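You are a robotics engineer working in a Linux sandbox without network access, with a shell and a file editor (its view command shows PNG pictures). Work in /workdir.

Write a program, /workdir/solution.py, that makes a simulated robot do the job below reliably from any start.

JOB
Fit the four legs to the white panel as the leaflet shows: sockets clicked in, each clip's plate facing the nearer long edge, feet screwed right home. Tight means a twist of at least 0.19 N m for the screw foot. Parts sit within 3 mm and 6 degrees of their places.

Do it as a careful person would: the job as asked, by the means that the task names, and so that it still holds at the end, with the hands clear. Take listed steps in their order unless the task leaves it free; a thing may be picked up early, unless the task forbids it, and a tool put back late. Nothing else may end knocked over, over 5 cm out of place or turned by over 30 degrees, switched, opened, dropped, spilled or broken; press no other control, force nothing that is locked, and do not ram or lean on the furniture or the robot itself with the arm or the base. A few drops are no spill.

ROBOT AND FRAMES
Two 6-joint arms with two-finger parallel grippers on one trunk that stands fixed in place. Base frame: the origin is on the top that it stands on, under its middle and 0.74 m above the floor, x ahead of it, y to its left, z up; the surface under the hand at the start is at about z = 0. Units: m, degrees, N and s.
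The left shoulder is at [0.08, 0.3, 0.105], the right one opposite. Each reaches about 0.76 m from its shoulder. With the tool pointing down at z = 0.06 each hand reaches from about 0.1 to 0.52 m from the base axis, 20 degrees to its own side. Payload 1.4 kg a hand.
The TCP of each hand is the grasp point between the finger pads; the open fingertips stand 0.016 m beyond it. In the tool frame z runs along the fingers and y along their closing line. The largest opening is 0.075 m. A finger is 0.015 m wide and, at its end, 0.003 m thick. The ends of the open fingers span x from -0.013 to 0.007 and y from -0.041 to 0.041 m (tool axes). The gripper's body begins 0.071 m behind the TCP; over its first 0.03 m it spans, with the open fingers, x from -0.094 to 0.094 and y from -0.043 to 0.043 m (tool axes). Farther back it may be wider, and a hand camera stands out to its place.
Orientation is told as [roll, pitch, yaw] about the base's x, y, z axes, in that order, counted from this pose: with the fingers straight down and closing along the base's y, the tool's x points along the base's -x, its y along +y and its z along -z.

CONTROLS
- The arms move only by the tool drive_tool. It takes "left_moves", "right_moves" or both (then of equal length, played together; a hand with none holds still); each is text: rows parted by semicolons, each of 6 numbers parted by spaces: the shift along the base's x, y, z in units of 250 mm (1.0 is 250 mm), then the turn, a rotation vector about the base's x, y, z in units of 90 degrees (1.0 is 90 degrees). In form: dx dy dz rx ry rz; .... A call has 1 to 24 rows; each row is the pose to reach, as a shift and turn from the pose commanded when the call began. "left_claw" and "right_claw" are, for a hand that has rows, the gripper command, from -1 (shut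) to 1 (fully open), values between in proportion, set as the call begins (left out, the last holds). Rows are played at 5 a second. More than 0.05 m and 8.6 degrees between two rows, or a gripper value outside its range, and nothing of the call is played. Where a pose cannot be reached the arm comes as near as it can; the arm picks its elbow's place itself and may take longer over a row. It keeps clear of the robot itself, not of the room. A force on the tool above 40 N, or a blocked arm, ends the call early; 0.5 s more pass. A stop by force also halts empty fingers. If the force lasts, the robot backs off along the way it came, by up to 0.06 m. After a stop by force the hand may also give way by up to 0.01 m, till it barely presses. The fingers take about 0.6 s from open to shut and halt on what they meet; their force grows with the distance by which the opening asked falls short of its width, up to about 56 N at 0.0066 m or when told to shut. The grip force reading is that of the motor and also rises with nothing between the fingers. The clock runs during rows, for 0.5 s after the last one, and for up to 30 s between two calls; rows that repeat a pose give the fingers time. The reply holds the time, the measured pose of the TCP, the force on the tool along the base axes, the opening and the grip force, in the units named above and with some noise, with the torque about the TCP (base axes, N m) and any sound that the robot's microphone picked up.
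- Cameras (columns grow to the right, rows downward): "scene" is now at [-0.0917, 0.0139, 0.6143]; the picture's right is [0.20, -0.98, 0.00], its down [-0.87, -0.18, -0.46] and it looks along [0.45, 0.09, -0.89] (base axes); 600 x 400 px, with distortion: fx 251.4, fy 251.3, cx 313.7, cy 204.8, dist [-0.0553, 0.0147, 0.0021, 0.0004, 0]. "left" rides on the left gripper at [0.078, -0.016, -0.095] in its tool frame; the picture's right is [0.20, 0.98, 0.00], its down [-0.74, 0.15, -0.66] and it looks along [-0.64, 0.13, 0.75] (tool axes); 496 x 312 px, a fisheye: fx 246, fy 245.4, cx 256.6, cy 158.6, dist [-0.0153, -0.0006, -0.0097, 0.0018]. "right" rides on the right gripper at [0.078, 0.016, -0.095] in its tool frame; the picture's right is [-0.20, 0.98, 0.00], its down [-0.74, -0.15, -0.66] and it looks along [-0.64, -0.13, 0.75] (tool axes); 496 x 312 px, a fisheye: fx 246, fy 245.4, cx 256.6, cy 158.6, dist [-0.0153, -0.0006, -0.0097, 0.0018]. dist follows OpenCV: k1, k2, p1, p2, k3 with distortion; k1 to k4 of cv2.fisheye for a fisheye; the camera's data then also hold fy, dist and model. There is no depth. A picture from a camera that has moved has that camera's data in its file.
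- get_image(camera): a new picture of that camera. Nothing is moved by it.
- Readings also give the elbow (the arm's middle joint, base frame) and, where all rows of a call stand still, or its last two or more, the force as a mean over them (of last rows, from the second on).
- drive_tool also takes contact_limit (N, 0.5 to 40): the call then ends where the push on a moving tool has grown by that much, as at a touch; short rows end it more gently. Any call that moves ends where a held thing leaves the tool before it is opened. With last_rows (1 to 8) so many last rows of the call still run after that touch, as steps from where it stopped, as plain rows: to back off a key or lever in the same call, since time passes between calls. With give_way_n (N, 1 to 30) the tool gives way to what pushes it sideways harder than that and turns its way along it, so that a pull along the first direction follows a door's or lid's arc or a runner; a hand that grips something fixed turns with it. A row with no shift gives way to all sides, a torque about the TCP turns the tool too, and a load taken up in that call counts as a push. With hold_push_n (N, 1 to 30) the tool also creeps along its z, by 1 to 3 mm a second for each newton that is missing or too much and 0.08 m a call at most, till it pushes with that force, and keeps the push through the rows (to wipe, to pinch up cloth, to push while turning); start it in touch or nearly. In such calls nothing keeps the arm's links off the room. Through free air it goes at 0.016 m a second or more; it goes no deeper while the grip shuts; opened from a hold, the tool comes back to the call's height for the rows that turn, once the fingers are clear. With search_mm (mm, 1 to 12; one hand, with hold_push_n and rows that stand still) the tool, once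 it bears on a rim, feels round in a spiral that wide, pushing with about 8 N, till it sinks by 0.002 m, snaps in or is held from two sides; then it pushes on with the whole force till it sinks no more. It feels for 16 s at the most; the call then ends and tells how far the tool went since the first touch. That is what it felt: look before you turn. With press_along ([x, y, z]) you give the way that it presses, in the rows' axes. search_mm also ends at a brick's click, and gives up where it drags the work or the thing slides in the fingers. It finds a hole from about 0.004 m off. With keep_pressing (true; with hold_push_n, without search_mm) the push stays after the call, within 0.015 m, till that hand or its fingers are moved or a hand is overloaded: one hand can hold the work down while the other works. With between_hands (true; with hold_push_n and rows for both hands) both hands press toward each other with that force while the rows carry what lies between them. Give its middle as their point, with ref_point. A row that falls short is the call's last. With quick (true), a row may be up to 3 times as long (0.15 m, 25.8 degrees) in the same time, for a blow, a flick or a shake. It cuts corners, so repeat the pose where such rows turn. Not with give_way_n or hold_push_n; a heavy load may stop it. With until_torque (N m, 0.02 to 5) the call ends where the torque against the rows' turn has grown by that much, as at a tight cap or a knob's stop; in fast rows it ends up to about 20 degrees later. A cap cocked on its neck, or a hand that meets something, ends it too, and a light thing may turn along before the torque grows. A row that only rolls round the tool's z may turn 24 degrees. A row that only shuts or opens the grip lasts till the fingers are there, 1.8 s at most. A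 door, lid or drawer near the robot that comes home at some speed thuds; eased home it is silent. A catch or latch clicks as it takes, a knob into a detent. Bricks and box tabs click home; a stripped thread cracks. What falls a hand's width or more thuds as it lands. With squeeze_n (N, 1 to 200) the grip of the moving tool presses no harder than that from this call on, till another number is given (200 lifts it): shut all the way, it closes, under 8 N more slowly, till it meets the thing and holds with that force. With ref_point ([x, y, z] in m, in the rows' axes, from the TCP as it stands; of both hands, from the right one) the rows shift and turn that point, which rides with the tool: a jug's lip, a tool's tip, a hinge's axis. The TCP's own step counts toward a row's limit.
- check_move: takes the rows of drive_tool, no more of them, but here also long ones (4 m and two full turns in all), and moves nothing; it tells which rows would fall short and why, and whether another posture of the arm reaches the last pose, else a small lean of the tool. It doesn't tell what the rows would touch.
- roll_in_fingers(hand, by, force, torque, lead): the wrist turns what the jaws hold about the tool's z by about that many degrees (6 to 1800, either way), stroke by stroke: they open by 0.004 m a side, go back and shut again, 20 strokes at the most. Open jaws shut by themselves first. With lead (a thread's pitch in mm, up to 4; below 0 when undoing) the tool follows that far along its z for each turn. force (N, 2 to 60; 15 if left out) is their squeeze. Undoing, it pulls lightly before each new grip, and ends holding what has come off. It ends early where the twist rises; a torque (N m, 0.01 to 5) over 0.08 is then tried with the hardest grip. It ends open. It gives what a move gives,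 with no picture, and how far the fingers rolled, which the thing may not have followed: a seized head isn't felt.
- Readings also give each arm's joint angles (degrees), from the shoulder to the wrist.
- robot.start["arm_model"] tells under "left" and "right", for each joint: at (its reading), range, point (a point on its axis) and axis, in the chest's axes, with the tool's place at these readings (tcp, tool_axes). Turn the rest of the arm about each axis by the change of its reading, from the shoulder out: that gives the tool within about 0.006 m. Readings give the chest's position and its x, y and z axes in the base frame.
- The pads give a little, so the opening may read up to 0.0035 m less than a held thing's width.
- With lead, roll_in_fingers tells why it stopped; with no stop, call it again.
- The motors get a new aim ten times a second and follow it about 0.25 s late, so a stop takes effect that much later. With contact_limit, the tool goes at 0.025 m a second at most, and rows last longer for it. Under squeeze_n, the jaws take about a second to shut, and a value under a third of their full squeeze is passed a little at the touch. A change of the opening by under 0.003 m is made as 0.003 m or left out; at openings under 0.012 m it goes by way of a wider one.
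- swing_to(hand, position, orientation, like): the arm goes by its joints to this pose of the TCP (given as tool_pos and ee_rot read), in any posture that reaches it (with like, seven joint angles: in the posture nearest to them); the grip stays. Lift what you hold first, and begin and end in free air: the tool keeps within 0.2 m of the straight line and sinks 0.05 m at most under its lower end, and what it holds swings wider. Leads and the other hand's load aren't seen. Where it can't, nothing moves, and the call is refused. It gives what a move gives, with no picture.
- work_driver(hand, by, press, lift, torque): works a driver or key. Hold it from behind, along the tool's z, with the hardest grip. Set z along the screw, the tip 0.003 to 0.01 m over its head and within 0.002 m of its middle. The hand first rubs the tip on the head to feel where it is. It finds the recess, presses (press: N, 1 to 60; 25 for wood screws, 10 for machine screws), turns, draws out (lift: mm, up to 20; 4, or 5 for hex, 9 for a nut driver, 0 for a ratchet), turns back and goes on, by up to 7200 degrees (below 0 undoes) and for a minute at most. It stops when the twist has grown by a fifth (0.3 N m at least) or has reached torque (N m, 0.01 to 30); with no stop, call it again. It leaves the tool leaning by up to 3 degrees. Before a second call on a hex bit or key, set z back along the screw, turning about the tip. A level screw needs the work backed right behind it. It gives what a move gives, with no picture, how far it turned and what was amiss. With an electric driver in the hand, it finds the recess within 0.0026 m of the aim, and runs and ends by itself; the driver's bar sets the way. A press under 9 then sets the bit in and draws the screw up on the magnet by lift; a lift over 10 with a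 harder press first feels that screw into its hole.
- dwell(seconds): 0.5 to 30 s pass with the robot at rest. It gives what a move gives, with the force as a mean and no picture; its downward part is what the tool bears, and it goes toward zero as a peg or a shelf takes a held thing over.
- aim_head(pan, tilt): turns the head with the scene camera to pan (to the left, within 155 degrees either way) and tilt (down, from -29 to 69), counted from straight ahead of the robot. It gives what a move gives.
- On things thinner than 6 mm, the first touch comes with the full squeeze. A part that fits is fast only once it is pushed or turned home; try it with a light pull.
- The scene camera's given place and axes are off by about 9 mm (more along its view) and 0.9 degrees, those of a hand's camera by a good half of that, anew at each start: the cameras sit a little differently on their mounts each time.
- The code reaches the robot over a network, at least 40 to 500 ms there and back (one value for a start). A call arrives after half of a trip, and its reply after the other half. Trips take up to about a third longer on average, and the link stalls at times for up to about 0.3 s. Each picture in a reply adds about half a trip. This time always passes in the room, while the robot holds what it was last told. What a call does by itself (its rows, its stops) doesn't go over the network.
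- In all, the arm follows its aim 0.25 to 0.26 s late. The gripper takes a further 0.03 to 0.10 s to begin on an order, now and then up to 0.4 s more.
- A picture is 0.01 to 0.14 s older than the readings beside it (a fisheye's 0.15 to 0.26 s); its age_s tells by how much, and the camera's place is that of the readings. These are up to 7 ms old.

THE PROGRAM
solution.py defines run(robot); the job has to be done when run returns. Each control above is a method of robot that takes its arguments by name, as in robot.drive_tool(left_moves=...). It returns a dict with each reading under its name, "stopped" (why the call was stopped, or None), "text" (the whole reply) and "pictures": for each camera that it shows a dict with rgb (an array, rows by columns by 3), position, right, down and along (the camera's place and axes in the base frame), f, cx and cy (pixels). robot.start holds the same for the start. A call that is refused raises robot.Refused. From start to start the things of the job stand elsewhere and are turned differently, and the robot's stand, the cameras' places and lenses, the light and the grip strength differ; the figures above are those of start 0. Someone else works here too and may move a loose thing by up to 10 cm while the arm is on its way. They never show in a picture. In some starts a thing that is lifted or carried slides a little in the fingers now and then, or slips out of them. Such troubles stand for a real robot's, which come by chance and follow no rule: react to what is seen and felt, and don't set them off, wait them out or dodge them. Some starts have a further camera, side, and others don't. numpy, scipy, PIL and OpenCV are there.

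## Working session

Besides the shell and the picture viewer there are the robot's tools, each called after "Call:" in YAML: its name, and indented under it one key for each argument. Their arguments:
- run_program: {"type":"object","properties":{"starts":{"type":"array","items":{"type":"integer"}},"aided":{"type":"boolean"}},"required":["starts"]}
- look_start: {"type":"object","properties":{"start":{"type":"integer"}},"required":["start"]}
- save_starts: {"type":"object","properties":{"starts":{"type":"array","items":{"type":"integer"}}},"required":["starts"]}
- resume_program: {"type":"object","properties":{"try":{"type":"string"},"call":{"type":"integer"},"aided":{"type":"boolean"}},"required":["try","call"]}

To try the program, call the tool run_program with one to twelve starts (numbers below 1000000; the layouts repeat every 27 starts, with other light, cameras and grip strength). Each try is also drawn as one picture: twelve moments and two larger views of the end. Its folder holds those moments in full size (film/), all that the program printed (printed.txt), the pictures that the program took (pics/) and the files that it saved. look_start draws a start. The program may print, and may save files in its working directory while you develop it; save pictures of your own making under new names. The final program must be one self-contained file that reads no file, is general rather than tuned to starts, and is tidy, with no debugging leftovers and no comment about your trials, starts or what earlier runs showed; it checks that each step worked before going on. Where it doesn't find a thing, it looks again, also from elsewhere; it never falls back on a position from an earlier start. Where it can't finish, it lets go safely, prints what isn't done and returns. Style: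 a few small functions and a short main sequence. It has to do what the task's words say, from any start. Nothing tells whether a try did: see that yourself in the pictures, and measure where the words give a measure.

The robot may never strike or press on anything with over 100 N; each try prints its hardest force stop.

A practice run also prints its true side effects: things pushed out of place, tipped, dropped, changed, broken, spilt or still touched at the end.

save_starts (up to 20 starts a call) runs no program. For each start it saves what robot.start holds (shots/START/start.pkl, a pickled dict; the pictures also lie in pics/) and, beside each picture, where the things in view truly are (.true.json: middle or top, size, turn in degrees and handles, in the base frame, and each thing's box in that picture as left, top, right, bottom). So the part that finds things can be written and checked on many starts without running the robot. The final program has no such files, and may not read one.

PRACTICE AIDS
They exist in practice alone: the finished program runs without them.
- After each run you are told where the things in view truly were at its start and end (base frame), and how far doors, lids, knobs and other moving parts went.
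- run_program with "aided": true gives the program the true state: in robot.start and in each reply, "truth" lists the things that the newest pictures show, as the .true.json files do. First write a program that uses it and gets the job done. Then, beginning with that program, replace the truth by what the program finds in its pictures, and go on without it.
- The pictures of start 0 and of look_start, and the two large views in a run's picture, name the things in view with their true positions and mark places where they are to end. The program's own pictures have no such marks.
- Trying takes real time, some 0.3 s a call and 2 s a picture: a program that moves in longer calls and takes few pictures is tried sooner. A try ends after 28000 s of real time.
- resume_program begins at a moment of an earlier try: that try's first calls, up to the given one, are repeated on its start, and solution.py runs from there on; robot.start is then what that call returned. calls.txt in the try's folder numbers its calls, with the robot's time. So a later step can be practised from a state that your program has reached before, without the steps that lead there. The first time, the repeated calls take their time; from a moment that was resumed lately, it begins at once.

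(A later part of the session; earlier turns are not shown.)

```bash
cd /workdir; cp -r src src_lying; cd src_062; cat a_geom.py b_view.py c_arm.py d_room.py
```

```text
"""Fits four legs (socket, tube, plinth clip and screw foot) to the white panel."""
import contextlib
import copy

import cv2
import numpy as np
from scipy import ndimage
from scipy.optimize import linear_sum_assignment
from scipy.spatial.transform import Rotation


class Failed(Exception):
    """A step that could not be done."""


# ---------------------------------------------------------------- poses (4 x 4, metres and degrees)

def shift(x=0., y=0., z=0.):
    """The pose that shifts; arrays give a stack of poses."""
    pose = np.tile(np.eye(4), np.broadcast(x, y, z).shape + (1, 1))
    pose[..., 0, 3], pose[..., 1, 3], pose[..., 2, 3] = x, y, z
    return pose


def turn(x=0., y=0., z=0.):
    """The pose that turns by a rotation vector; arrays give a stack of poses."""
    vector = np.stack(np.broadcast_arrays(x, y, z), -1)
    pose = np.tile(np.eye(4), vector.shape[:-1] + (1, 1))
    matrices = Rotation.from_rotvec(vector.reshape(-1, 3), degrees=True).as_matrix()
    pose[..., :3, :3] = matrices.reshape(vector.shape[:-1] + (3, 3))
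    return pose


def place(pose):
    return pose[..., :3, 3]


def apply(pose, points):
    return np.asarray(points) @ pose[..., :3, :3].swapaxes(-1, -2) + pose[..., None, :3, 3]


def turn_between(a, b):
    """The rotation vector, in the base's axes, that leads from pose a to pose b."""
    return Rotation.from_matrix(b[..., :3, :3] @ a[..., :3, :3].swapaxes(-1, -2)).as_rotvec(degrees=True)


def yaw_of(pose):
    return np.degrees(np.arctan2(pose[..., 1, 0], pose[..., 0, 0]))


def norm(vectors):
    return np.linalg.norm(vectors, axis=-1)


def circle(radius, z=0., count=24, start=0, end=360):
    angles = np.radians(np.linspace(start, end, count, endpoint=False))
    return np.stack(np.broadcast_arrays(radius * np.cos(angles), radius * np.sin(angles), z), -1)


def lattice(*axes):
    return np.stack(np.meshgrid(*axes, indexing='ij'), -1).reshape(-1, len(axes))


def solve(residuals, x, rounds=4):
    """Gauss-Newton that discounts outliers. Unknowns and residuals are in units of their expected size."""
    for _ in range(rounds):
        r = residuals(x)
        slopes = np.array([(residuals(x + step) - r) / 1e-3 for step in 1e-3 * np.eye(len(x))])
        weighted = slopes / (1 + (r / 2) ** 2)
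        x = x - np.linalg.solve(weighted @ slopes.T + np.eye(len(x)), weighted @ r + x)
    return x


inv = np.linalg.inv

# ---------------------------------------------------------------- the arms' geometry

FINGERS_DOWN = turn(y=180)
SHOULDERS = {'left': np.array([0.06, 0.3, 0.105]), 'right': np.array([0.06, -0.3, 0.105])}
JOINT_RANGE = np.array([[-146, -88, 2, -88, -88, -118], [146, 118, 175, 88, 88, 118]])
LINKS = [shift(x=0.02), shift(z=0.264), shift(-0.06, 0, 0.245), shift(z=0.074), shift(), shift(0.044, 0, 0.1663)]


def link_poses(side, joints):
    """The poses at the ends of the six links; the last is the tool's."""
    pose, poses = shift(*SHOULDERS[side]), []
    for angle, axis, link in zip(np.moveaxis(joints, -1, 0), 'zyyyxz', LINKS):
        pose = pose @ turn(**{axis: angle}) @ link
        poses.append(pose)
    return poses


def tool_at(side, joints):
    return link_poses(side, joints)[-1]


def joints_for(side, tool):
    """The joint angles for a pose of the tool, or nan where the arm is too short."""
    x, y, z = np.moveaxis(place(tool @ inv(LINKS[-1])) - SHOULDERS[side], -1, 0)
    swing = np.degrees(np.arctan2(y, x))
    wrist = (turn(z=-swing) @ tool)[..., :3, :3]
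    pitch = np.arctan2(wrist[..., 0, 2], wrist[..., 2, 2]) % (2 * np.pi)
    x, z = np.hypot(x, y) - 0.02 - 0.074 * np.sin(pitch), z - 0.074 * np.cos(pitch)
    upper, lower = 0.264, np.hypot(0.06, 0.245)
    cosine = (x * x + z * z - upper ** 2 - lower ** 2) / (2 * upper * lower)
    bend = np.arccos(np.where(abs(cosine) <= 1, cosine, np.nan))
    shoulder = np.arctan2(x, z) - np.arctan2(lower * np.sin(bend), upper + lower * np.cos(bend))
    elbow = bend + np.arctan2(0.06, 0.245)
    return np.degrees(np.stack([np.radians(swing), shoulder, elbow, pitch - shoulder - elbow,
                                -np.arcsin(wrist[..., 1, 2].clip(-1, 1)),
                                np.arctan2(wrist[..., 1, 0], wrist[..., 1, 1])], -1))


def joint_room(joints):
    """Degrees left to the nearest end of a joint's range."""
    return np.nan_to_num(np.minimum(joints - JOINT_RANGE[0], JOINT_RANGE[1] - joints).min(-1), nan=-99)


# ---------------------------------------------------------------- pictures

RED, BLUE = 0, 2


def sample(image, pixels):
    return ndimage.map_coordinates(image, [pixels[..., 1], pixels[..., 0]], order=1, mode='nearest')


def given_pose(picture):
    pose = shift(*picture['position'])
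    pose[:3, :3] = np.transpose([picture['right'], picture['down'], picture['along']])
    return pose


class View:
    """A picture with its lens, its pose and a map of the pixels that show the room."""

    def __init__(self, picture, pose):
        self.lens, self.pose = picture, pose
        self.mingled = ()  # the kinds of part that are not seen against wood
        self.rgb = cv2.GaussianBlur(picture['rgb'].astype(np.float32), (0, 0), 0.7)
        rows, columns = np.indices(self.rgb.shape[:2])
        self.free = np.zeros(rows.shape, np.uint8)
        self.free[3:-3, 3:-3] = 1
        if picture['model'] == 'fisheye':
            self.free[np.hypot(columns - picture['cx'], rows - picture['cy']) > 1.03 * picture['f']] = 0

    def project(self, points, pose=None):
        x, y, z = np.moveaxis(apply(inv(self.pose if pose is None else pose), points), -1, 0)
        k, radius = self.lens['dist'], np.hypot(x, y) + 1e-9
        if self.lens['model'] == 'fisheye':
            angle = np.minimum(np.arctan2(radius, z), 1.4)
            scale = angle * np.polyval([k[3], k[2], k[1], k[0], 1], angle ** 2) / radius
            x, y = x * scale, y * scale
        else:
            z = np.maximum(z, radius / 5)
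            x, y, r2 = x / z, y / z, (radius / z) ** 2
            scale = np.polyval([k[4], k[1], k[0], 1], r2) + 2 * (k[2] * y + k[3] * x)
            x, y = x * scale + k[3] * r2, y * scale + k[2] * r2
        return np.stack([self.lens['cx'] + self.lens['f'] * x, self.lens['cy'] + self.lens['fy'] * y], -1)

    def shows(self, pixels):
        return sample(self.free, pixels) > 0

    def hide(self, points, margin=3):
        """Rules out the pixels of a convex body."""
        hull = cv2.convexHull(np.int32(self.project(points).round()))
        cv2.fillConvexPoly(self.free, hull, 0)
        cv2.polylines(self.free, [hull], True, 0, 2 * margin)

    def rise(self, dark, light, channel):
        """The rise in brightness from some pixels to others, and their mean brightness."""
        if channel is None:
            (red, _), (blue, level) = self.rise(dark, light, RED), self.rise(dark, light, BLUE)
            return np.hypot(red, blue), level
        dark, light = sample(self.rgb[..., channel], dark), sample(self.rgb[..., channel], light)
        return light - dark, (light + dark) / 2

    def edges(self, points, outwards, along, reach, channel):
        """Seeks a rise in a channel (None: any change) across an outline: gives pixels, normals and rises."""
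        pixels = self.project(points)
        tangents = self.project(points + 1e-4 * along) - pixels
        normals = tangents[:, ::-1] * [1, -1] / (norm(tangents)[:, None] + 1e-12)
        normals *= np.sign(((self.project(points + 1e-4 * outwards) - pixels) * normals).sum(1))[:, None]
        steps = np.arange(-reach - 1, reach + 1.1, 0.5)
        across = pixels[:, None] + steps[:, None] * normals[:, None]
        rises = self.rise(across[:, :-2], across[:, 2:], channel)[0]
        best = rises[:, 1:-1].argmax(1) + 1
        before, peak, after = (rises[np.arange(len(best)), best + k] for k in (-1, 0, 1))
        offsets = steps[best + 1] + 0.25 * np.clip((before - after) / (before - 2 * peak + after - 1e-6), -2, 2)
        found = pixels + offsets[:, None] * normals
        sure = self.shows(pixels) & self.shows(found) & (peak >= np.maximum(before, after))
        return found, normals, peak * sure


# ---------------------------------------------------------------- the arms

OPEN = 0.075
FINGER = [(0.016, -0.001, 0.003), (0, -0.015, 0.005), (-0.02, -0.035, 0.011), (-0.04, -0.06, 0.018),
          (-0.055, -0.095, 0.026), (-0.085, -0.095, 0.028)]  # cross sections: z, back edge, thickness
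STIFFNESS = np.array([80, 80, 80, 10, 10, 10])  # N m per radian
MOST_LEAD = np.array([9.2, 9.2, 9.2, 16, 16, 16])  # with a joint's aim farther ahead, the arm may count as blocked
FRICTION = np.array([0.2, 0.35, 0.5, 0.3, 0.3, 0.3])  # how far each joint trails its aim
BACKLASH = np.array([0.14, 0.01, 0.01, 0.02, 0.05, 0.05])  # play that the readings do not show
SMALL_TURNS = turn(*np.transpose(sorted(lattice(*[np.arange(-7.5, 8, 1.5)] * 3), key=norm)))


def box(xs, ys, zs):
    return lattice(xs, ys, zs)


def hand_blocks(width):
    """The fingers and their slide as convex blocks in the tool's frame."""
    blocks = [box([-0.095, 0.007], [-0.045, 0.045], [-0.085, -0.07])]
    for side in (-1, 1):
        cuts = [box([back, 0.007], side * (width / 2 + np.array([0, thick])), [z]) for z, back, thick in FINGER]
        blocks += [np.vstack(pair) for pair in zip(cuts, cuts[1:])]
    return blocks


def gravity_load(joints):
    """The torque that the arm's own weight puts on each joint."""
    shoulder, elbow, wrist = np.moveaxis(np.sin(np.radians(np.cumsum(joints[..., 1:4], -1) - [0, 14, 0])), -1, 0)
    loads = np.cumsum([1.6 * wrist, 5.1 * elbow, 8.4 * shoulder], 0)[::-1]
    return np.stack([0 * wrist, *loads, 0 * wrist, 0 * wrist], -1)


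def strain(lead):
    return (abs(lead) / MOST_LEAD).max(-1)


class Arm:
    """One arm. Its poses are true ones: the readings corrected by the calibration."""

    def __init__(self, robot, side):
        self.robot, self.side, self.sign = robot, side, np.sign(SHOULDERS[side][1])
        self.offsets, self.sag, self.play = np.zeros((3, 6))
        self.joints = self.held = None
        self.base, self.clicks, self.adrift = np.eye(4), 0, False
        self.read(robot.start)
        self.aim = self.joints
        self.mount = self.given_mount = inv(tool_at(side, self.joints)) @ given_pose(robot.start['pictures'][side])

    def read(self, reply):
        reading = shift(*reply[self.side + '_tool_pos'])
        reading[:3, :3] = Rotation.from_euler('xyz', reply[self.side + '_ee_rot'], degrees=True).as_matrix()
        joints = joints_for(self.side, reading @ FINGERS_DOWN)
        if self.joints is not None:
            self.play = np.clip(self.play + joints - self.joints, -BACKLASH, BACKLASH)
        self.joints, self.reply = joints, reply
        self.width = reply[self.side + '_grip_width']
        self.force, self.torque = (np.array(reply[self.side + name]) for name in ('_wrist_force', '_torque'))
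        heard = ' '.join(line for line in reply['text'].splitlines() if line.startswith('heard'))
        self.clicks += ('snap' in heard) - ('pop' in heard)
        return reply

    def links(self, joints):
        return [self.base @ link for link in link_poses(self.side, joints + self.offsets + self.sag * gravity_load(joints))]

    def true_tool(self, joints):
        return self.links(joints)[-1]

    @property
    def tool(self):
        return self.true_tool(self.joints - self.play)

    def readings_for(self, tool):
        joints = joints_for(self.side, inv(self.base) @ tool) - self.offsets
        return joints - self.sag * gravity_load(joints - self.sag * gravity_load(joints))

    def drive(self, aims, width=None, **options):
        """One call through the given joint aims; tells whether it got to the end."""
        start, poses = tool_at(self.side, self.aim), tool_at(self.side, np.array(aims))
        rows = np.hstack([(place(poses) - place(start)) / 0.25, turn_between(start, poses) / 90])
        options[self.side + '_moves'] = '; '.join(' '.join('%.6f' % value for value in row) for row in rows)
        if width is not None:
            options[self.side + '_claw'] = float(np.clip(2 * width / OPEN - 1, -1, 1))
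        self.aim = aims[-1]
        reply = self.read(self.robot.drive_tool(**options))
        TRACE(self, len(aims))
        slack = strain(self.aim - self.joints) > 0.85 and norm(self.force) < 14  # a block after the last row is not told
        if slack and not reply['stopped']: DEBUG('!! silent')  # DEBUG
        short = slack or bool(reply['stopped']) or 'out of reach' in reply['text']
        if short or self.adrift:
            self.anchor()
        return not short

    def anchor(self):
        """After a stop the robot's aim is unknown, until a swing to where the arm stands sets it anew."""
        position, orientation, like = (list(self.reply[self.side + name]) for name in ('_tool_pos', '_ee_rot', '_joint angles'))
        try:
            self.adrift = bool(self.read(self.robot.swing_to(hand=self.side, position=position, orientation=orientation, like=like))['stopped'])
        except self.robot.Refused as trouble:
            DEBUG('!! anchor refused', trouble)
            self.adrift = True
        self.aim = self.joints

    def follow(self, path, step=0.04):
        """Goes through a list of joint angles; tells whether it got to the end."""
        if joint_room(np.array(path)).min() < -6:
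            raise Failed('a pose is out of the %s arm\'s reach' % self.side)
        corners = np.vstack([self.aim, np.clip(path, *JOINT_RANGE)])
        fine = np.vstack([np.linspace(a, b, 40) for a, b in zip(corners, corners[1:])])
        poses = tool_at(self.side, fine)
        steps = np.maximum(norm(np.diff(place(poses), axis=0)) / step, norm(turn_between(poses[:-1], poses[1:])) / 7)
        way = np.r_[0, np.cumsum(steps)]
        marks = np.linspace(0, way[-1], int(way[-1]) + 2)[1:]
        aims = np.transpose([np.interp(marks, way, column) for column in fine.T])
        return all(self.drive(aims[first:first + 24]) for first in range(0, len(aims), 24))

    def step_to(self, tool):
        """A short move that allows for the joints' friction. At the end of a joint's range the tool leans a little."""
        goals = self.readings_for(tool @ SMALL_TURNS)
        error = goals[(joint_room(goals) > 1).argmax()] - (self.joints - self.play)
        way = np.sign(error) * (abs(error) > 0.06)
        return self.follow([self.aim + way * (abs(error) + np.maximum(0, 0.6 * FRICTION - way * (self.aim - self.joints)))])

    def slide_to(self, tool, step=0.012):
        """Goes straight to a pose, step by step; tells whether nothing held it up."""
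        start, way, turned = self.tool, place(tool) - place(self.tool), turn_between(self.tool, tool)
        for part in np.linspace(0, 1, 2 + int(max(norm(way) / step, norm(turned) / 4)))[1:]:
            pose = turn(*part * turned) @ start
            pose[:3, 3] = place(start) + part * way
            stepped = self.step_to(pose)
            lag, push = np.array([place(pose) - place(self.tool), -self.force]) @ way / (norm(way) + 1e-9)
            if not stepped or lag > (0.0015 if push > 18 else 0.004 + step / 5):
                return False
        return True

    def settle(self, tool, within=0.0007, tries=6):
        for _ in range(tries):
            if norm(place(self.tool) - place(tool)) < within and norm(turn_between(self.tool, tool)) < 1:
                break
            self.step_to(tool)

    def lead(self, joints, point, force, moment=0):
        """How far the aims must lead the joints for a force at a point, and a moment."""
        links = self.links(joints)
        pivots = [SHOULDERS[self.side]] + [place(link) for link in links]
        return np.degrees(np.stack([(link[..., :3, axis] * (np.cross(point - pivot, force) + moment)).sum(-1)
                                    for link, pivot, axis in zip(links, pivots, (2, 1, 1, 1, 0, 2))], -1) / STIFFNESS)

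    def push(self, force):
        """Presses the held part down from where it stands."""
        return self.follow([self.joints + self.lead(self.joints, place(self.tool @ self.held.pose), [0, 0, -force])], 0.008)

    def grip(self, width, squeeze=200):
        self.drive([self.aim], width, squeeze_n=squeeze)

    def hide_in(self, view):
        for block in hand_blocks(self.width):
            view.hide(apply(self.tool, block))

    def look(self, whole=False):
        """A view from the hand's camera; the fingers are ruled out unless the whole is asked for."""
        self.drive([self.aim])
        view = View(self.robot.get_image(camera=self.side)['pictures'][self.side], self.tool @ self.mount)
        view.joints = self.joints - self.play
        view.tool, view.width = self.tool, self.width  # DEBUG
        if not whole:
            self.hide_in(view)
        return view


# ---------------------------------------------------------------- keeping clear of things

def block(x, y, top, half_x=0., half_y=0., radius=0., yaw=0.):
    """An obstacle: an upright box with rounded corners that stands on the table."""
    return [x, y, top, half_x, half_y, radius, np.radians(yaw)]


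def gaps(points, blocks):
    """The distance from each point to the nearest obstacle; below 0 inside."""
    x, y, z = np.moveaxis(np.asarray(points, np.float32), -1, 0)
    nearest = z
    for x0, y0, top, half_x, half_y, radius, yaw in np.array(blocks, np.float32):
        a = abs((x - x0) * np.cos(yaw) + (y - y0) * np.sin(yaw)) - half_x
        b = abs((y - y0) * np.cos(yaw) - (x - x0) * np.sin(yaw)) - half_y
        aside, above = np.sqrt(a.clip(0) ** 2 + b.clip(0) ** 2) - radius, z - top
        nearest = np.minimum(nearest, np.sqrt(aside.clip(0) ** 2 + above.clip(0) ** 2)
                             + np.maximum(aside, above).clip(None, 0))
    return nearest


def balls(start, end, radius, count):
    return np.c_[np.linspace(start, end, count), np.full(count, radius)]


def finger_balls(width):
    """The fingers as balls (x, y, z, radius) in the tool's frame."""
    rows = []
    for side in (-1, 1):
        for z, back, thick in FINGER[:5]:
            y, count = side * (width + thick) / 2, 2 + int((0.007 - back) / 0.02)
            rows.append(balls([0.007 - thick / 2, y, z], [back + thick / 2, y, z], thick / 2, count))
    return np.vstack(rows)


def body_balls(side):
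    """The rest of the hand, with its camera."""
    camera = [0.08, -0.016 * np.sign(SHOULDERS[side][1]), -0.1]
    return np.vstack([balls([x, -0.032, -0.084], [x, 0.032, -0.084], 0.014, 4) for x in (-0.005, -0.03, -0.058, -0.083)]
                     + [balls([-0.044, 0, -0.11], [-0.044, 0, -0.2], 0.036, 4),
                        balls([0.01, 0, -0.107], camera, 0.01, 4), balls(camera, camera, 0.022, 1)])


ARM_BALLS = {1: balls([0, 0, -0.1], [0, 0, 0], 0.05, 2), 2: balls([0, 0, -0.2], [0, 0, 0], 0.04, 5),
             3: balls([0, 0, 0], [-0.06, 0, 0], 0.038, 3)}  # by link
STANDS = [block(0, 0, 0.7, radius=0.045)] + [block(x, y, top, *size) for x, y, _ in SHOULDERS.values()
                                             for top, size in ((0.14, (0.015, 0.01, 0.035)), (0.02, (0.036, 0.1)))]
RACK_TOP = 0.026
RACKS = block(0.3, 0.1, RACK_TOP + 0.001, 1, 1)  # they look like the table, so they are taken to be everywhere


def ball_gaps(poses, shape, blocks):
    return (gaps(apply(poses, shape[:, :3]), blocks) - shape[:, 3]).min(-1)


def self_gap(arm, joints, width):
    """How far the hand stays from where the robot would stop it, to keep it off its own body."""
    links, (x, y, _) = link_poses(arm.side, joints), SHOULDERS[arm.side]
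    finger = np.array([[0, 0.002, 0.004, 0.061], [-0.009, 0.006, -0.058, 0.077], [-0.074, 0.006, -0.063, 0.078]])
    finger[:, 1] += width / 2
    hand = np.vstack([finger, finger * [1, -1, 1, 1], [0.087, -0.018 * arm.sign, -0.112, 0.069],
                      [-0.045, 0, -0.188, 0.089], [-0.031, 0, -0.067, 0.103]])
    points = apply(links[-1], hand[:, :3])
    upper_arm = np.moveaxis(apply(links[1], [[0, 0, -0.264], [-0.036, 0, 0]])[..., None, :], -3, 0)
    stand, pole = np.array([[[x, y - 0.072, 0.035], [x, y + 0.072, 0.035]], [[0.02, 0, 0], [-0.17, 0, 0.5]]])
    nearest = np.inf
    for (start, end), slack in (upper_arm, 0), (stand, 0.006), (pole, 0):
        part = (((points - start) * (end - start)).sum(-1) / norm(end - start) ** 2).clip(0, 1)
        nearest = np.minimum(nearest, norm(points - start - part[..., None] * (end - start)) + slack)
    wrist_out = place(inv(links[0]) @ links[3])[..., 0] - 0.01  # over the shoulder's axis the arm would spin round
    return np.minimum((nearest - hand[:, 3]).min(-1), wrist_out)


def clearance(arm, joints, blocks, width=OPEN, load=None):
    """How far the arm, and the balls of its load, stay from the obstacles."""
    links = arm.links(joints)
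    fingers = np.vstack([finger_balls(width)] + ([] if load is None else [load]))
    return np.min([self_gap(arm, joints, width), ball_gaps(links[-1], fingers, blocks + STANDS),
                   ball_gaps(links[-1], body_balls(arm.side), blocks + STANDS + [RACKS])]
                  + [ball_gaps(links[k], link, blocks + STANDS[:1]) for k, link in ARM_BALLS.items()], 0)


def plan_way(arm, goal, blocks, load=None):
    """Joint angles that lead to the goal through free air. From both ends, random ways grow toward postures with the
    hand raised and drawn in, until two of them can be joined."""
    ends, random = np.array([arm.joints, goal]), np.random.default_rng(0)
    room, tips = clearance(arm, ends, blocks, arm.width, load), place(tool_at(arm.side, ends))

    def free(starts, stops):
        steps = np.linspace(starts, stops, 17)
        wanted = (room - 0.002 + 0.2 * norm(place(tool_at(arm.side, steps))[..., None, :] - tips)).min(-1)
        return (clearance(arm, steps, blocks, arm.width, load) >= wanted.clip(None, 0.025)).all(0)

    def grown(ways):
        ways = ways[random.integers(len(ways), size=200)]
        last = ways[:, -1]
        drawn_in = random.normal(last * [1, 0, 0, 0, 0, 1] + [0, -38, 115, 50, 0, 0], [30, 18, 25, 35, 22, 60])
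        stops = last + (np.clip(drawn_in, *(JOINT_RANGE + [[4], [-4]])) - last) * random.random((200, 1)) ** 2
        longer, good = np.concatenate([ways, stops[:, None]], 1), free(last, stops)
        return longer[np.resize(good.nonzero()[0], 200)] if good.any() else np.concatenate([ways, last[:, None]], 1)

    out, back = ends[:, None, None]
    for depth in range(8):
        ways = np.concatenate([out, back[:, ::-1]], 1)
        ways = ways[np.argsort((abs(np.diff(ways, axis=1)) @ [2, 2, 2, 1, 1, 0.5]).sum(1))]
        for group in np.array_split(ways, len(ways) // 25 + 1):
            joined = free(group[:, depth], group[:, depth + 1])
            if joined.any():
                return group[joined.argmax(), 1:]
        out, back = grown(out), grown(back)
    raise Failed('no free way for the %s arm' % arm.side)
```

```bash
cd /workdir/src_062; cat e_cal.py f_parts.py g_grasp.py
```

```text
# ---------------------------------------------------------------- the panel, and calibration on it

PANEL_TOP, PANEL_HALF = 0.018, (0.12, 0.15)
HOLES = np.array([[0.07, -0.1, 0], [0.07, 0.1, 0], [-0.07, -0.1, 0], [-0.07, 0.1, 0]])
HOLE_RADIUS = 0.0073
CELL = 0.004
MAP = lattice(np.arange(-0.12, 0.72, CELL), np.arange(-0.68, 0.96, CELL)).reshape(210, -1, 2)


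def map_points(z):
    return np.dstack([MAP, np.full(MAP.shape[:2], z)]).reshape(-1, 3)


def from_above(view, z):
    """The view's colours on a level map at height z, and the cells that it shows."""
    pixels = view.project(map_points(z)).reshape(MAP.shape).astype(np.float32)
    return cv2.remap(view.rgb, pixels, None, cv2.INTER_LINEAR), view.shows(pixels)


def head_view(robot, pan, tilt):
    robot.aim_head(pan=pan, tilt=tilt)
    picture = robot.get_image(camera='scene')['pictures']['scene']
    return View(picture, given_pose(picture))


def find_panel(view):
    """The rough pose of the white oblong with wood around it, or None."""
    rgb, seen = from_above(view, PANEL_TOP)
    blue = rgb[..., BLUE] / (rgb[..., RED] + 1)
    wood = np.median(blue[seen & (MAP[..., 0] > 0) & (MAP[..., 0] < 0.45) & (abs(MAP[..., 1]) < 0.5)])
    white = np.float32(seen & (blue > 1.35 * wood) & (rgb[..., RED] > 0.6 * np.median(rgb[seen][:, RED])))
    cells = np.c_[lattice(*[np.arange(-50, 51) * CELL] * 2), np.zeros(101 ** 2)]
    fits = []
    for yaw in range(-20, 21, 2):
        beyond = (abs(apply(turn(z=-yaw), cells)[:, :2]) - PANEL_HALF).max(1).reshape(101, 101)
        inside, around = (beyond < 0) & (beyond > -0.03), (beyond > 0) & (beyond < 0.025)
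        score = cv2.filter2D(white, -1, inside / inside.sum() - around / around.sum(), borderType=cv2.BORDER_CONSTANT)
        fits.append((score.max(), yaw, *MAP.reshape(-1, 2)[score.argmax()]))
    score, yaw, x, y = max(fits)
    return shift(x, y, PANEL_TOP) @ turn(z=yaw) if score > 0.5 else None


def panel_outline(panel, eye):
    """Points on the holes' rims and the panel's edges, with the ways to the white side and along them."""
    rim = circle(1, count=16)
    points, inwards = [hole + HOLE_RADIUS * rim for hole in HOLES], [rim] * 4
    for axis, sign in (0, 1), (0, -1), (1, 1), (1, -1):
        out, along = sign * np.eye(3)[axis], np.eye(3)[1 - axis]
        steps = np.linspace(0.03, PANEL_HALF[1 - axis] - 0.01, 10)
        if axis == 1 or (place(inv(panel) @ eye) - PANEL_HALF[axis] * out) @ out < 0:  # the long sides are white too
            points.append(PANEL_HALF[axis] * out + np.r_[steps, -steps][:, None] * along)
            inwards.append(np.tile(-out, (20, 1)))
    return np.vstack(points), np.vstack(inwards), np.cross(np.vstack(inwards), [0, 0, 1])


def panel_edges(view, panel, reach):
    """Measures the panel's outline: points in its frame, the pixels where they show and the normals there."""
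    points, inwards, along = panel_outline(panel, view.pose)
    rotation = panel[:3, :3].T
    found, normals, rise = view.edges(apply(panel, points), inwards @ rotation, along @ rotation, reach, BLUE)
    return points[rise > 8], found[rise > 8], normals[rise > 8]


def panel_holes(view, panel, reach):
    """As panel_edges, for the holes' middles alone, which can be told from much farther off."""
    blue = view.rgb[..., BLUE]
    around = cv2.morphologyEx(blue, cv2.MORPH_CLOSE, cv2.getStructuringElement(cv2.MORPH_ELLIPSE, (29, 29)))
    _, labels, stats, middles = cv2.connectedComponentsWithStats(np.uint8(blue < 0.72 * around))
    spots = [np.full(2, -999.)]
    for k, (_, _, width, height, area) in enumerate(stats):
        if 12 < area < 600 and area > 0.55 * width * height:
            ring = sample(blue, middles[k] + circle(max(width, height) / 2 + 4)[:, :2])
            if ring.std() < 0.08 * ring.mean() and ring.mean() > np.percentile(blue, 60):
                spots.append(middles[k])
    spots, expected = np.array(spots), view.project(apply(panel, HOLES))
    slides = (spots[:, None] - expected).reshape(-1, 2)
    misses = norm(expected[:, None] + slides[:, None, None] - spots)
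    best = np.argmin(misses.min(2).clip(0, 15).sum(1) + 10 * (norm(slides) / reach) ** 2)
    met = misses[best].min(1) < 15
    met &= met.sum() >= 3
    found = spots[misses[best].argmin(1)[met]]
    return np.repeat(HOLES[met], 2, 0), np.repeat(found, 2, 0), np.tile(np.eye(2), (met.sum(), 1))


def fingertips(arm, views):
    """The tips of the open fingers in the tool's frame, and their pixels: what stays dark in all views."""
    tips = np.array([[0.005, side * (OPEN / 2 + 0.0014), 0.015] for side in (-1, 1)])
    still, pixels = np.percentile([view.rgb[..., RED] for view in views], 70, axis=0).astype(np.float32), []
    for corner in np.int32(views[0].project(tips, arm.given_mount)) - [45, 30]:
        patch = cv2.resize(still[corner[1]:corner[1] + 80, corner[0]:corner[0] + 90], None, fx=4, fy=4)
        labels = ndimage.label(patch < (np.percentile(patch[-20:], 10) + np.percentile(patch[:160], 60)) / 2)[0]
        rows, columns = np.nonzero(labels == np.bincount(labels[-1])[1:].argmax() + 1)
        pixels.append(corner + np.array([columns[rows < rows.min() + 8].mean(), rows.min() - 0.5]) / 4 - 0.375)
    return tips, np.array(pixels)


def calibration_postures(arm, panel, blocks, lens, random, count=9):
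    """Postures, as unlike as may be, from which the hand's camera sees all four holes."""
    bearing = np.degrees(np.arctan2(*(place(panel) - SHOULDERS[arm.side])[1::-1]))
    joints = random.uniform([bearing - 60, -35, 30, 30, -40, -105], [bearing + 60, 50, 130, 84, 40, 105], (40000, 6))
    joints = joints[gravity_load(joints)[:, 1] > 1]  # with less load, the shoulder falls through its play
    cameras = tool_at(arm.side, joints) @ arm.given_mount
    pixels = lens.project(apply(panel, HOLES), cameras)
    roomy = ndimage.distance_transform_edt(lens.free) > 12
    good = sample(np.uint8(roomy), pixels).all(1) & (place(cameras)[:, 2] < 0.3)
    good &= norm(place(cameras) - place(panel)) < 0.42
    joints = joints[good]
    joints = joints[clearance(arm, joints, blocks) > 0.03]
    if len(joints) < count:
        raise Failed('the %s hand has no view of the panel' % arm.side)
    chosen = [np.argmin(norm(joints - arm.joints))]
    while len(chosen) < count:
        chosen.append(norm((joints[:, None] - joints[chosen]) / joints.std(0)).min(1).argmax())
    return sorted(joints[chosen], key=lambda q: q[5])


def calibrate(views, rough):
    """Fits each arm's joint offsets, sag and camera mount to its views of the panel; gives the panel's pose,
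    or None where the views do not agree."""
    tips = {arm: fingertips(arm, views[arm]) for arm in views}

    def adopt(x):
        for arm, own in zip(views, x[3:].reshape(-1, 20)):
            arm.offsets = own[:6] * [1.5, 0.7, 1, 2, 2, 3.5]
            arm.sag = np.r_[0, [0.03, 0.09, 0.15] + own[6:9] * [0.03, 0.06, 0.12], 0, 0]
            arm.mount = arm.given_mount @ shift(*own[9:12] * 0.004) @ turn(*own[12:15] * 0.5)
            stand = shift(*SHOULDERS[arm.side])
            arm.base = stand @ shift(*own[15:18] * 0.003) @ turn(*own[18:] * 0.5 - [0, 0.5]) @ inv(stand)
            for view, tool in zip(views[arm], arm.true_tool(np.array([view.joints for view in views[arm]]))):
                view.pose = tool @ arm.mount
        return shift(*x[:2] * 0.01) @ rough @ turn(z=x[2] * 2)

    def residuals(x):
        panel = adopt(x)
        misses = [((view.project(apply(panel, points)) - found) * normals).sum(1) / noise for view, points, found, normals in marks]
        for arm, (points, found) in tips.items():
            misses += [(views[arm][0].project(points, arm.mount) - found).ravel() / 2] * 40
        return np.concatenate(misses)

    x = np.zeros(3 + 20 * len(views))
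    for measure, reach, noise in (panel_holes, 40, 8), (panel_holes, 15, 2), (panel_edges, 4, 1), (panel_edges, 2, 1):
        panel = adopt(x)
        marks = [(view, *measure(view, panel, reach)) for arm in views for view in views[arm]]
        x = solve(residuals, x)
    misses = abs(residuals(x))
    DUMP('cal', dict(rough=rough, mounts=[arm.given_mount for arm in views], views=[[slim(v) for v in views[arm]] for arm in views]))  # DEBUG
    DEBUG('cal', np.median(misses) * noise, len(misses), place(adopt(x)), x[2] * 2, x[3:].reshape(-1, 20).round(1), misses[-164:-156] * 2)
    agreed = np.median(misses) < 1 and len(misses) > 50 * len(marks)
    panel = adopt(x * agreed)
    return panel if agreed else None


# ---------------------------------------------------------------- the parts and their outlines

# A part's frame has its origin in the middle of its lower end and z along its axis; a clip's plate faces +x.
PROFILES = {'socket': [[(0.007, 0), (0.007, 0.012)], [(0.0268, 0.0125), (0.0268, 0.016)], [(0.0196, 0.016), (0.0196, 0.04)]],
            'tube': [[(0.0158, 0), (0.0158, 0.095)]],
            'clip': [[(0.0205, 0), (0.0205, 0.018)]],
            'foot': [[(0.0105, 0), (0.0105, 0.024)], [(0.0256, 0.024), (0.0256, 0.0355), (0.023, 0.038)]]}  # convex pieces: (radius, z)
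HEIGHT = {'panel': 0, 'socket': 0.04, 'tube': 0.095, 'clip': 0.018, 'foot': 0.038}
TIPPED = {'socket': 33, 'tube': 90, 'foot': 58}  # how far a part leans once it has tipped over
LEAST_SCORE = {'socket': 0.32, 'tube': 0.32, 'clip': 0.4, 'foot': 0.32}  # the share of its outline that has to show
MOUTH = {'socket': 0.017, 'tube': 0.0122}
CLIP = np.vstack([circle(0.0166, 0, 15, 0, 161), circle(0.0205, 0, 14, 150, 12),  # half of its cross section
                  [[0.0205, 0.006, 0], [0.026, 0.006, 0], [0.026, 0.022, 0], [0.03, 0.022, 0]]])


def sides(corners, spacing=0.004):
    """Points along a line of corners, and its direction at each."""
    steps = np.diff(corners, axis=0)
    counts = np.maximum(1, np.round(norm(steps) / spacing)).astype(int)
    side = np.repeat(np.arange(len(steps)), counts)
    parts = (np.cumsum(counts)[side] - np.arange(len(side)) - 0.5) / counts[side]
    return np.array([corners[side] + parts[:, None] * steps[side], (steps / norm(steps)[:, None])[side]])


def silhouette(kind, eye):
    """The outline of a round part as seen from a point in its frame."""
    sight = ([0, 0, HEIGHT[kind] / 2] - eye) / norm([0, 0, HEIGHT[kind] / 2] - eye)
    across = np.linalg.svd([sight])[2][1:].T

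    def flat(points):
        return np.float32((points - eye) @ across / ((points - eye) @ sight)[:, None])

    pieces = [np.vstack([circle(radius, z, 40) for radius, z in piece]) for piece in PROFILES[kind]]
    hulls = [piece[cv2.convexHull(flat(piece), returnPoints=False).ravel()] for piece in pieces]
    outline = []
    for hull in hulls:
        points, along = sides(np.vstack([hull, hull[:1]]))
        outwards = np.cross(along, points - eye)
        outwards *= np.sign(((points - hull.mean(0)) * outwards).sum(1))[:, None] / norm(outwards)[:, None]
        others = [flat(other) for other in hulls if other is not hull]
        bare = [all(cv2.pointPolygonTest(other, spot, False) < 0 for other in others) for spot in flat(points).tolist()]
        outline.append(np.array([points, outwards, along])[:, bare])
    return np.concatenate(outline, 1)


def clip_outline(eye, top_only):
    """The edges of a clip that show from a point in its frame."""
    section, top = np.vstack([CLIP, CLIP[::-1] * [1, -1, 1]]), [0, 0, HEIGHT['clip']]
    points, along = sides(section + top)
    if top_only:
        return points, np.cross(along, [0, 0, 1]), along
    uprights = [corner + [[0, 0, 0], top] for side in (-1, 1) for corner in CLIP[[14, 15, -2, -1]] * [1, side, 1]]
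    points, along = np.concatenate([sides(line, 0.003) for line in [section + top, section + [0, 0, 0.0005]] + uprights], 1)
    solid = cv2.erode(cv2.fillPoly(np.zeros((400, 400), np.uint8), [np.int32(section[:, :2] / 0.0002 + 200)], 1), None)
    rays = points + np.linspace(0, 1, 25)[:, None, None] * (eye - points) * (top[2] - points[:, 2:]) / (eye[2] - points[:, 2:])
    hidden = sample(solid, rays / 0.0002 + 200).any(0)
    return np.array([points, np.cross(along, points - eye), along])[:, ~hidden]


def outline(kind, eye, over_wood):
    """Points where a part shows an edge, the ways to its brighter side, and the ways along it."""
    top = HEIGHT[kind]
    if kind == 'panel':
        return panel_outline(np.eye(4), shift(*eye))
    if kind == 'clip':
        return clip_outline(eye, over_wood)
    edges = silhouette(kind, eye)
    if kind == 'foot' or eye[2] < top + 0.03:
        return edges
    rim = circle(1, 0, 24)
    mouth = np.array([MOUTH[kind] * rim + [0, 0, top], rim, np.cross(rim, [0, 0, 1])])
    if kind == 'tube':  # its top is a bright ring
        ring = np.array([0.0153 * rim + [0, 0, top], -rim, np.cross(rim, [0, 0, 1])])
        edges = np.concatenate([edges[:, edges[0, :, 2] < top - 0.002], ring[:, rim @ eye > 0.03]], 1)
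    return np.concatenate([edges, mouth], 1)


def outline_in(view, kind, pose):
    points, outwards, along = outline(kind, place(inv(pose) @ view.pose), kind not in view.mingled)
    return points, outwards @ pose[:3, :3].T, along @ pose[:3, :3].T


def channel_of(view, kind):
    """Wood is less blue than the panel or a clip, and redder than the rest; against other things any change will do."""
    return None if kind in view.mingled else BLUE if kind in ('panel', 'clip') else RED


def contrast(views, kind, pose, slides, blur=2.5):
    """How well the views show the part's outline at the pose, for each of some slides of it."""
    total, count = 0, 0
    for view in views:
        points, outwards, _ = outline_in(view, kind, pose)
        points = apply(pose, points)
        pixels = view.project(points)
        normals = view.project(points + 1e-4 * outwards) - pixels
        normals *= blur / (norm(normals)[:, None] + 1e-12)
        pixels = view.project(points + slides[:, None])
        rise, level = view.rise(pixels - normals, pixels + normals, channel_of(view, kind))
        seen = view.shows(pixels + normals) & view.shows(pixels - normals)
        total = total + (np.clip(rise / (level + 10) / (0.35 if kind == 'clip' else 0.6), -1, 1) * seen).sum(1)
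        count = count + 0.7 * seen.sum(1) + 0.3 * len(points)
    return total / count


def refine(views, kind, pose, freedom, reaches=(6, 3, 2)):
    """Fits the part's outline to the edges in the views; freedom holds the expected shifts and turns."""
    middle = shift(z=HEIGHT[kind] / 2)
    free = np.nonzero(freedom)[0]

    def moved(x):
        change = np.zeros(6)
        change[free] = x[:len(free)] * np.array(freedom)[free]
        return shift(*change[:3]) @ pose @ middle @ turn(*change[3:]) @ inv(middle)

    def residuals(x):
        now, slips = moved(x), np.r_[x[len(free):], 0, 0].reshape(-1, 2) * 0.7
        return np.concatenate([((view.project(apply(now, points)) + slip - found) * normals).sum(1)
                               for slip, (view, points, found, normals) in zip(slips, marks)]) / (0.35 * reach)

    x = np.zeros(len(free) + 2 * len(views) - 2)  # all views but the last may be a little off
    for reach in reaches:
        marks, now, count = [], moved(x), 0
        for view in views:
            points, outwards, along = outline_in(view, kind, now)
            found, normals, rise = view.edges(apply(now, points), outwards, along, reach + (view is not views[-1]),
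                                              channel_of(view, kind))
            marks.append((view, points[rise > 4], found[rise > 4], normals[rise > 4]))
            count += 0.7 * view.shows(found).sum() + 0.3 * len(points)
        x = solve(residuals, x, 3)
    return moved(x), (1 / (1 + residuals(x) ** 2)).sum() / count


def best(fits):
    return max(fits, key=lambda fit: fit[1])


def loose_turns(kind, pose):
    """How far a loose part may be turned from a guess."""
    return [8, 8, 0] if kind == 'socket' or pose[2, 2] < 0.99 else {'tube': [1, 1, 0], 'clip': [3, 3, 8], 'foot': [3, 3, 0]}[kind]


def find_part(views, kind, near, reach=0.02):
    """The pose of a part that lies near a point, and how much of its outline the views bear out."""
    steps = np.arange(-reach, reach + 1e-6, 0.0025 if kind == 'clip' else 0.004)
    slides = lattice(steps, steps, [0] if kind == 'clip' else [-0.008, 0, 0.008])
    if kind == 'clip':
        turns = turn(z=np.arange(0, 360, 12))
    else:
        turns = turn(*np.vstack([np.zeros(3), circle(TIPPED[kind], count=TIPPED[kind] // 4)]).T)
        if kind == 'tube':  # its height tells whether it stands or lies
            turns = turns[:1] if near[2] > 0.035 else turns[1:]
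    guesses = []
    for turned in turns:
        pose = shift(*near) @ turned @ shift(z=-HEIGHT[kind] / 2)
        scores = contrast(views, kind, pose, slides)
        guesses.append((scores.max(), shift(*slides[scores.argmax()]) @ pose))
    guesses.sort(key=lambda guess: -guess[0])
    return best(refine(views, kind, pose, [0.005] * 3 + loose_turns(kind, pose), (5, 4, 3, 2)) for _, pose in guesses[:3])


# ---------------------------------------------------------------- choosing a grasp

GRIP_WIDTH = {'socket': 0.039, 'tube': 0.032, 'clip': 0.041, 'foot': 0.051}
TIP_HEIGHT = {'socket': 0.023, 'tube': 0.075, 'clip': 0.006, 'foot': 0.028}  # of the fingertips on the part
LEANS = np.arange(-45, 66, 5)
SPINS = np.arange(0, 360, 10)
LIFT = 0.045
BACK = 0.05
BEHIND_POLE = -105  # the left arm's swing from which the camera's pole is in its way
NO_FORCE, DOWN = np.array([[0, 0, 0], [0, 0, -1]])


class Part:
    def __init__(self, kind, pose, origin=None):
        self.kind, self.pose, self.origin = kind, pose, origin

    @property
    def middle(self):
        return place(self.pose @ shift(z=HEIGHT[self.kind] / 2))

    def blocks(self):
        if self.kind == 'clip':
            x, y, top = place(self.pose @ shift(0.028, 0, 0.018))
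            return [block(x, y, top, 0.002, 0.022, yaw=yaw_of(self.pose)),
                    block(*place(self.pose @ shift(z=0.018)), radius=0.021)]
        lean = np.hypot(*self.pose[:2, 2])
        return [block(*place(self.pose @ shift(z=z)) + [0, 0, lean * radius], radius=radius)
                for (_, low), (radius, high), *_ in PROFILES[self.kind] for z in np.arange(high, low, -0.02 / (lean + 0.01))]

    def balls(self):
        ends = apply(self.pose, [[0, 0, min(0.016, HEIGHT[self.kind] / 2)], [0, 0, HEIGHT[self.kind] - 0.012]])
        return balls(*ends, {'clip': 0.034, 'tube': 0.018}.get(self.kind, 0.028), 5)

    def hide_in(self, view, lowest=0):
        for piece in PROFILES[self.kind]:
            view.hide(apply(self.pose, np.vstack([circle(radius, max(z, lowest)) for radius, z in piece])))
        if self.kind == 'clip':
            view.hide(apply(self.pose, box([0.026, 0.03], [-0.022, 0.022], [0, 0.018])))


def grasps(kind):
    """Poses of the tool in a part's frame, by lean and by spin about its axis."""
    leans, spins = LEANS[:, None], SPINS[None]
    deeper = np.where(kind == 'tube', 0.01, 0.) + 0 * leans
    on_axis = shift(-0.002 + 0.004 * (leans < 0), 0, deeper - 0.015)
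    return turn(z=spins) @ shift(z=TIP_HEIGHT[kind] + deeper) @ turn(y=-leans) @ FINGERS_DOWN @ on_axis


def opening(kind):
    return min(GRIP_WIDTH[kind] + 0.018, OPEN)


def backed(tool, by):
    return tool @ shift(z=-by)


def risks(arm, tools, blocks, width, force=NO_FORCE, slack=0):
    """How awkward it is to pass through each list of tool poses, and push at the first; inf where it cannot be done.
    Slack takes so many degrees and millimetres off the margins."""
    joints = arm.readings_for(np.stack(tools))
    able = joint_room(joints).min(0) > 3 - slack
    risk = np.full(able.shape, np.inf)
    if able.any():
        joints = joints[:, able]
        pressing = joints[0] + arm.lead(joints[0], place(tools[0][able]), force)
        room = np.minimum(joint_room(joints).min(0), joint_room(pressing) + 2)
        free = np.minimum(clearance(arm, joints, blocks, width).min(0), self_gap(arm, pressing, width - 0.018))
        awkward = (joints[0, :, 4] / 50) ** 2 + (joints[0, :, 5] / 100) ** 2 + (np.ptp(joints, axis=0).max(1) / 40) ** 4
        awkward += 2 * (gravity_load(joints[0])[:, 1] < 0.5) + (norm(pressing - joints[0]) / 20) ** 2
        awkward += ((strain(pressing - joints[0]) - 1).clip(0) / 0.13) ** 2
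        awkward += 8 * np.exp(-free / 0.004) + 4 * np.exp(-room / 5) + 3 * (arm.sign * joints[0, :, 0] < BEHIND_POLE)
        risk[able] = np.where((free > -0.001 * (1 + slack)) & (room > 3 - slack), awkward, np.inf)
    return risk


def grasp_risks(arm, kind, pose, blocks, lift=LIFT, back=BACK, force=NO_FORCE):
    """The risk of each grasp of a part at a pose, with the ways straight up and straight back from there."""
    tools = pose @ grasps(kind)
    aside = abs((SPINS + 90) % 180 - 90) * (kind == 'clip')  # the fingers must miss both a clip's plate and its gap
    risk = np.full(tools.shape[:2], np.inf)
    tools = tools[:, aside <= 20]
    way = [tools, shift(z=lift / 2) @ tools, shift(z=lift) @ tools] + [backed(tools, back / k) for k in (1, 2) if back]
    risk[:, aside <= 20] = risks(arm, way, blocks, opening(kind), force)
    lowest = apply(pose @ grasps(kind), finger_balls(opening(kind))[:, :3])[..., 2].min(-1)
    dip = min(RACK_TOP, place(pose @ shift(z=TIP_HEIGHT[kind]))[2]) - lowest  # a low finger may meet a rack
    return risk + (aside / 25) ** 2 + ((LEANS[:, None] - 15) / 35) ** 2 + (dip.clip(0) / 0.006) ** 2


def paired(kind, pick, put):
    """The risks of picking a part up and putting it down; a round part may be put down at any spin."""
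    return pick + (put if kind == 'clip' else put.min(1, keepdims=True))
```

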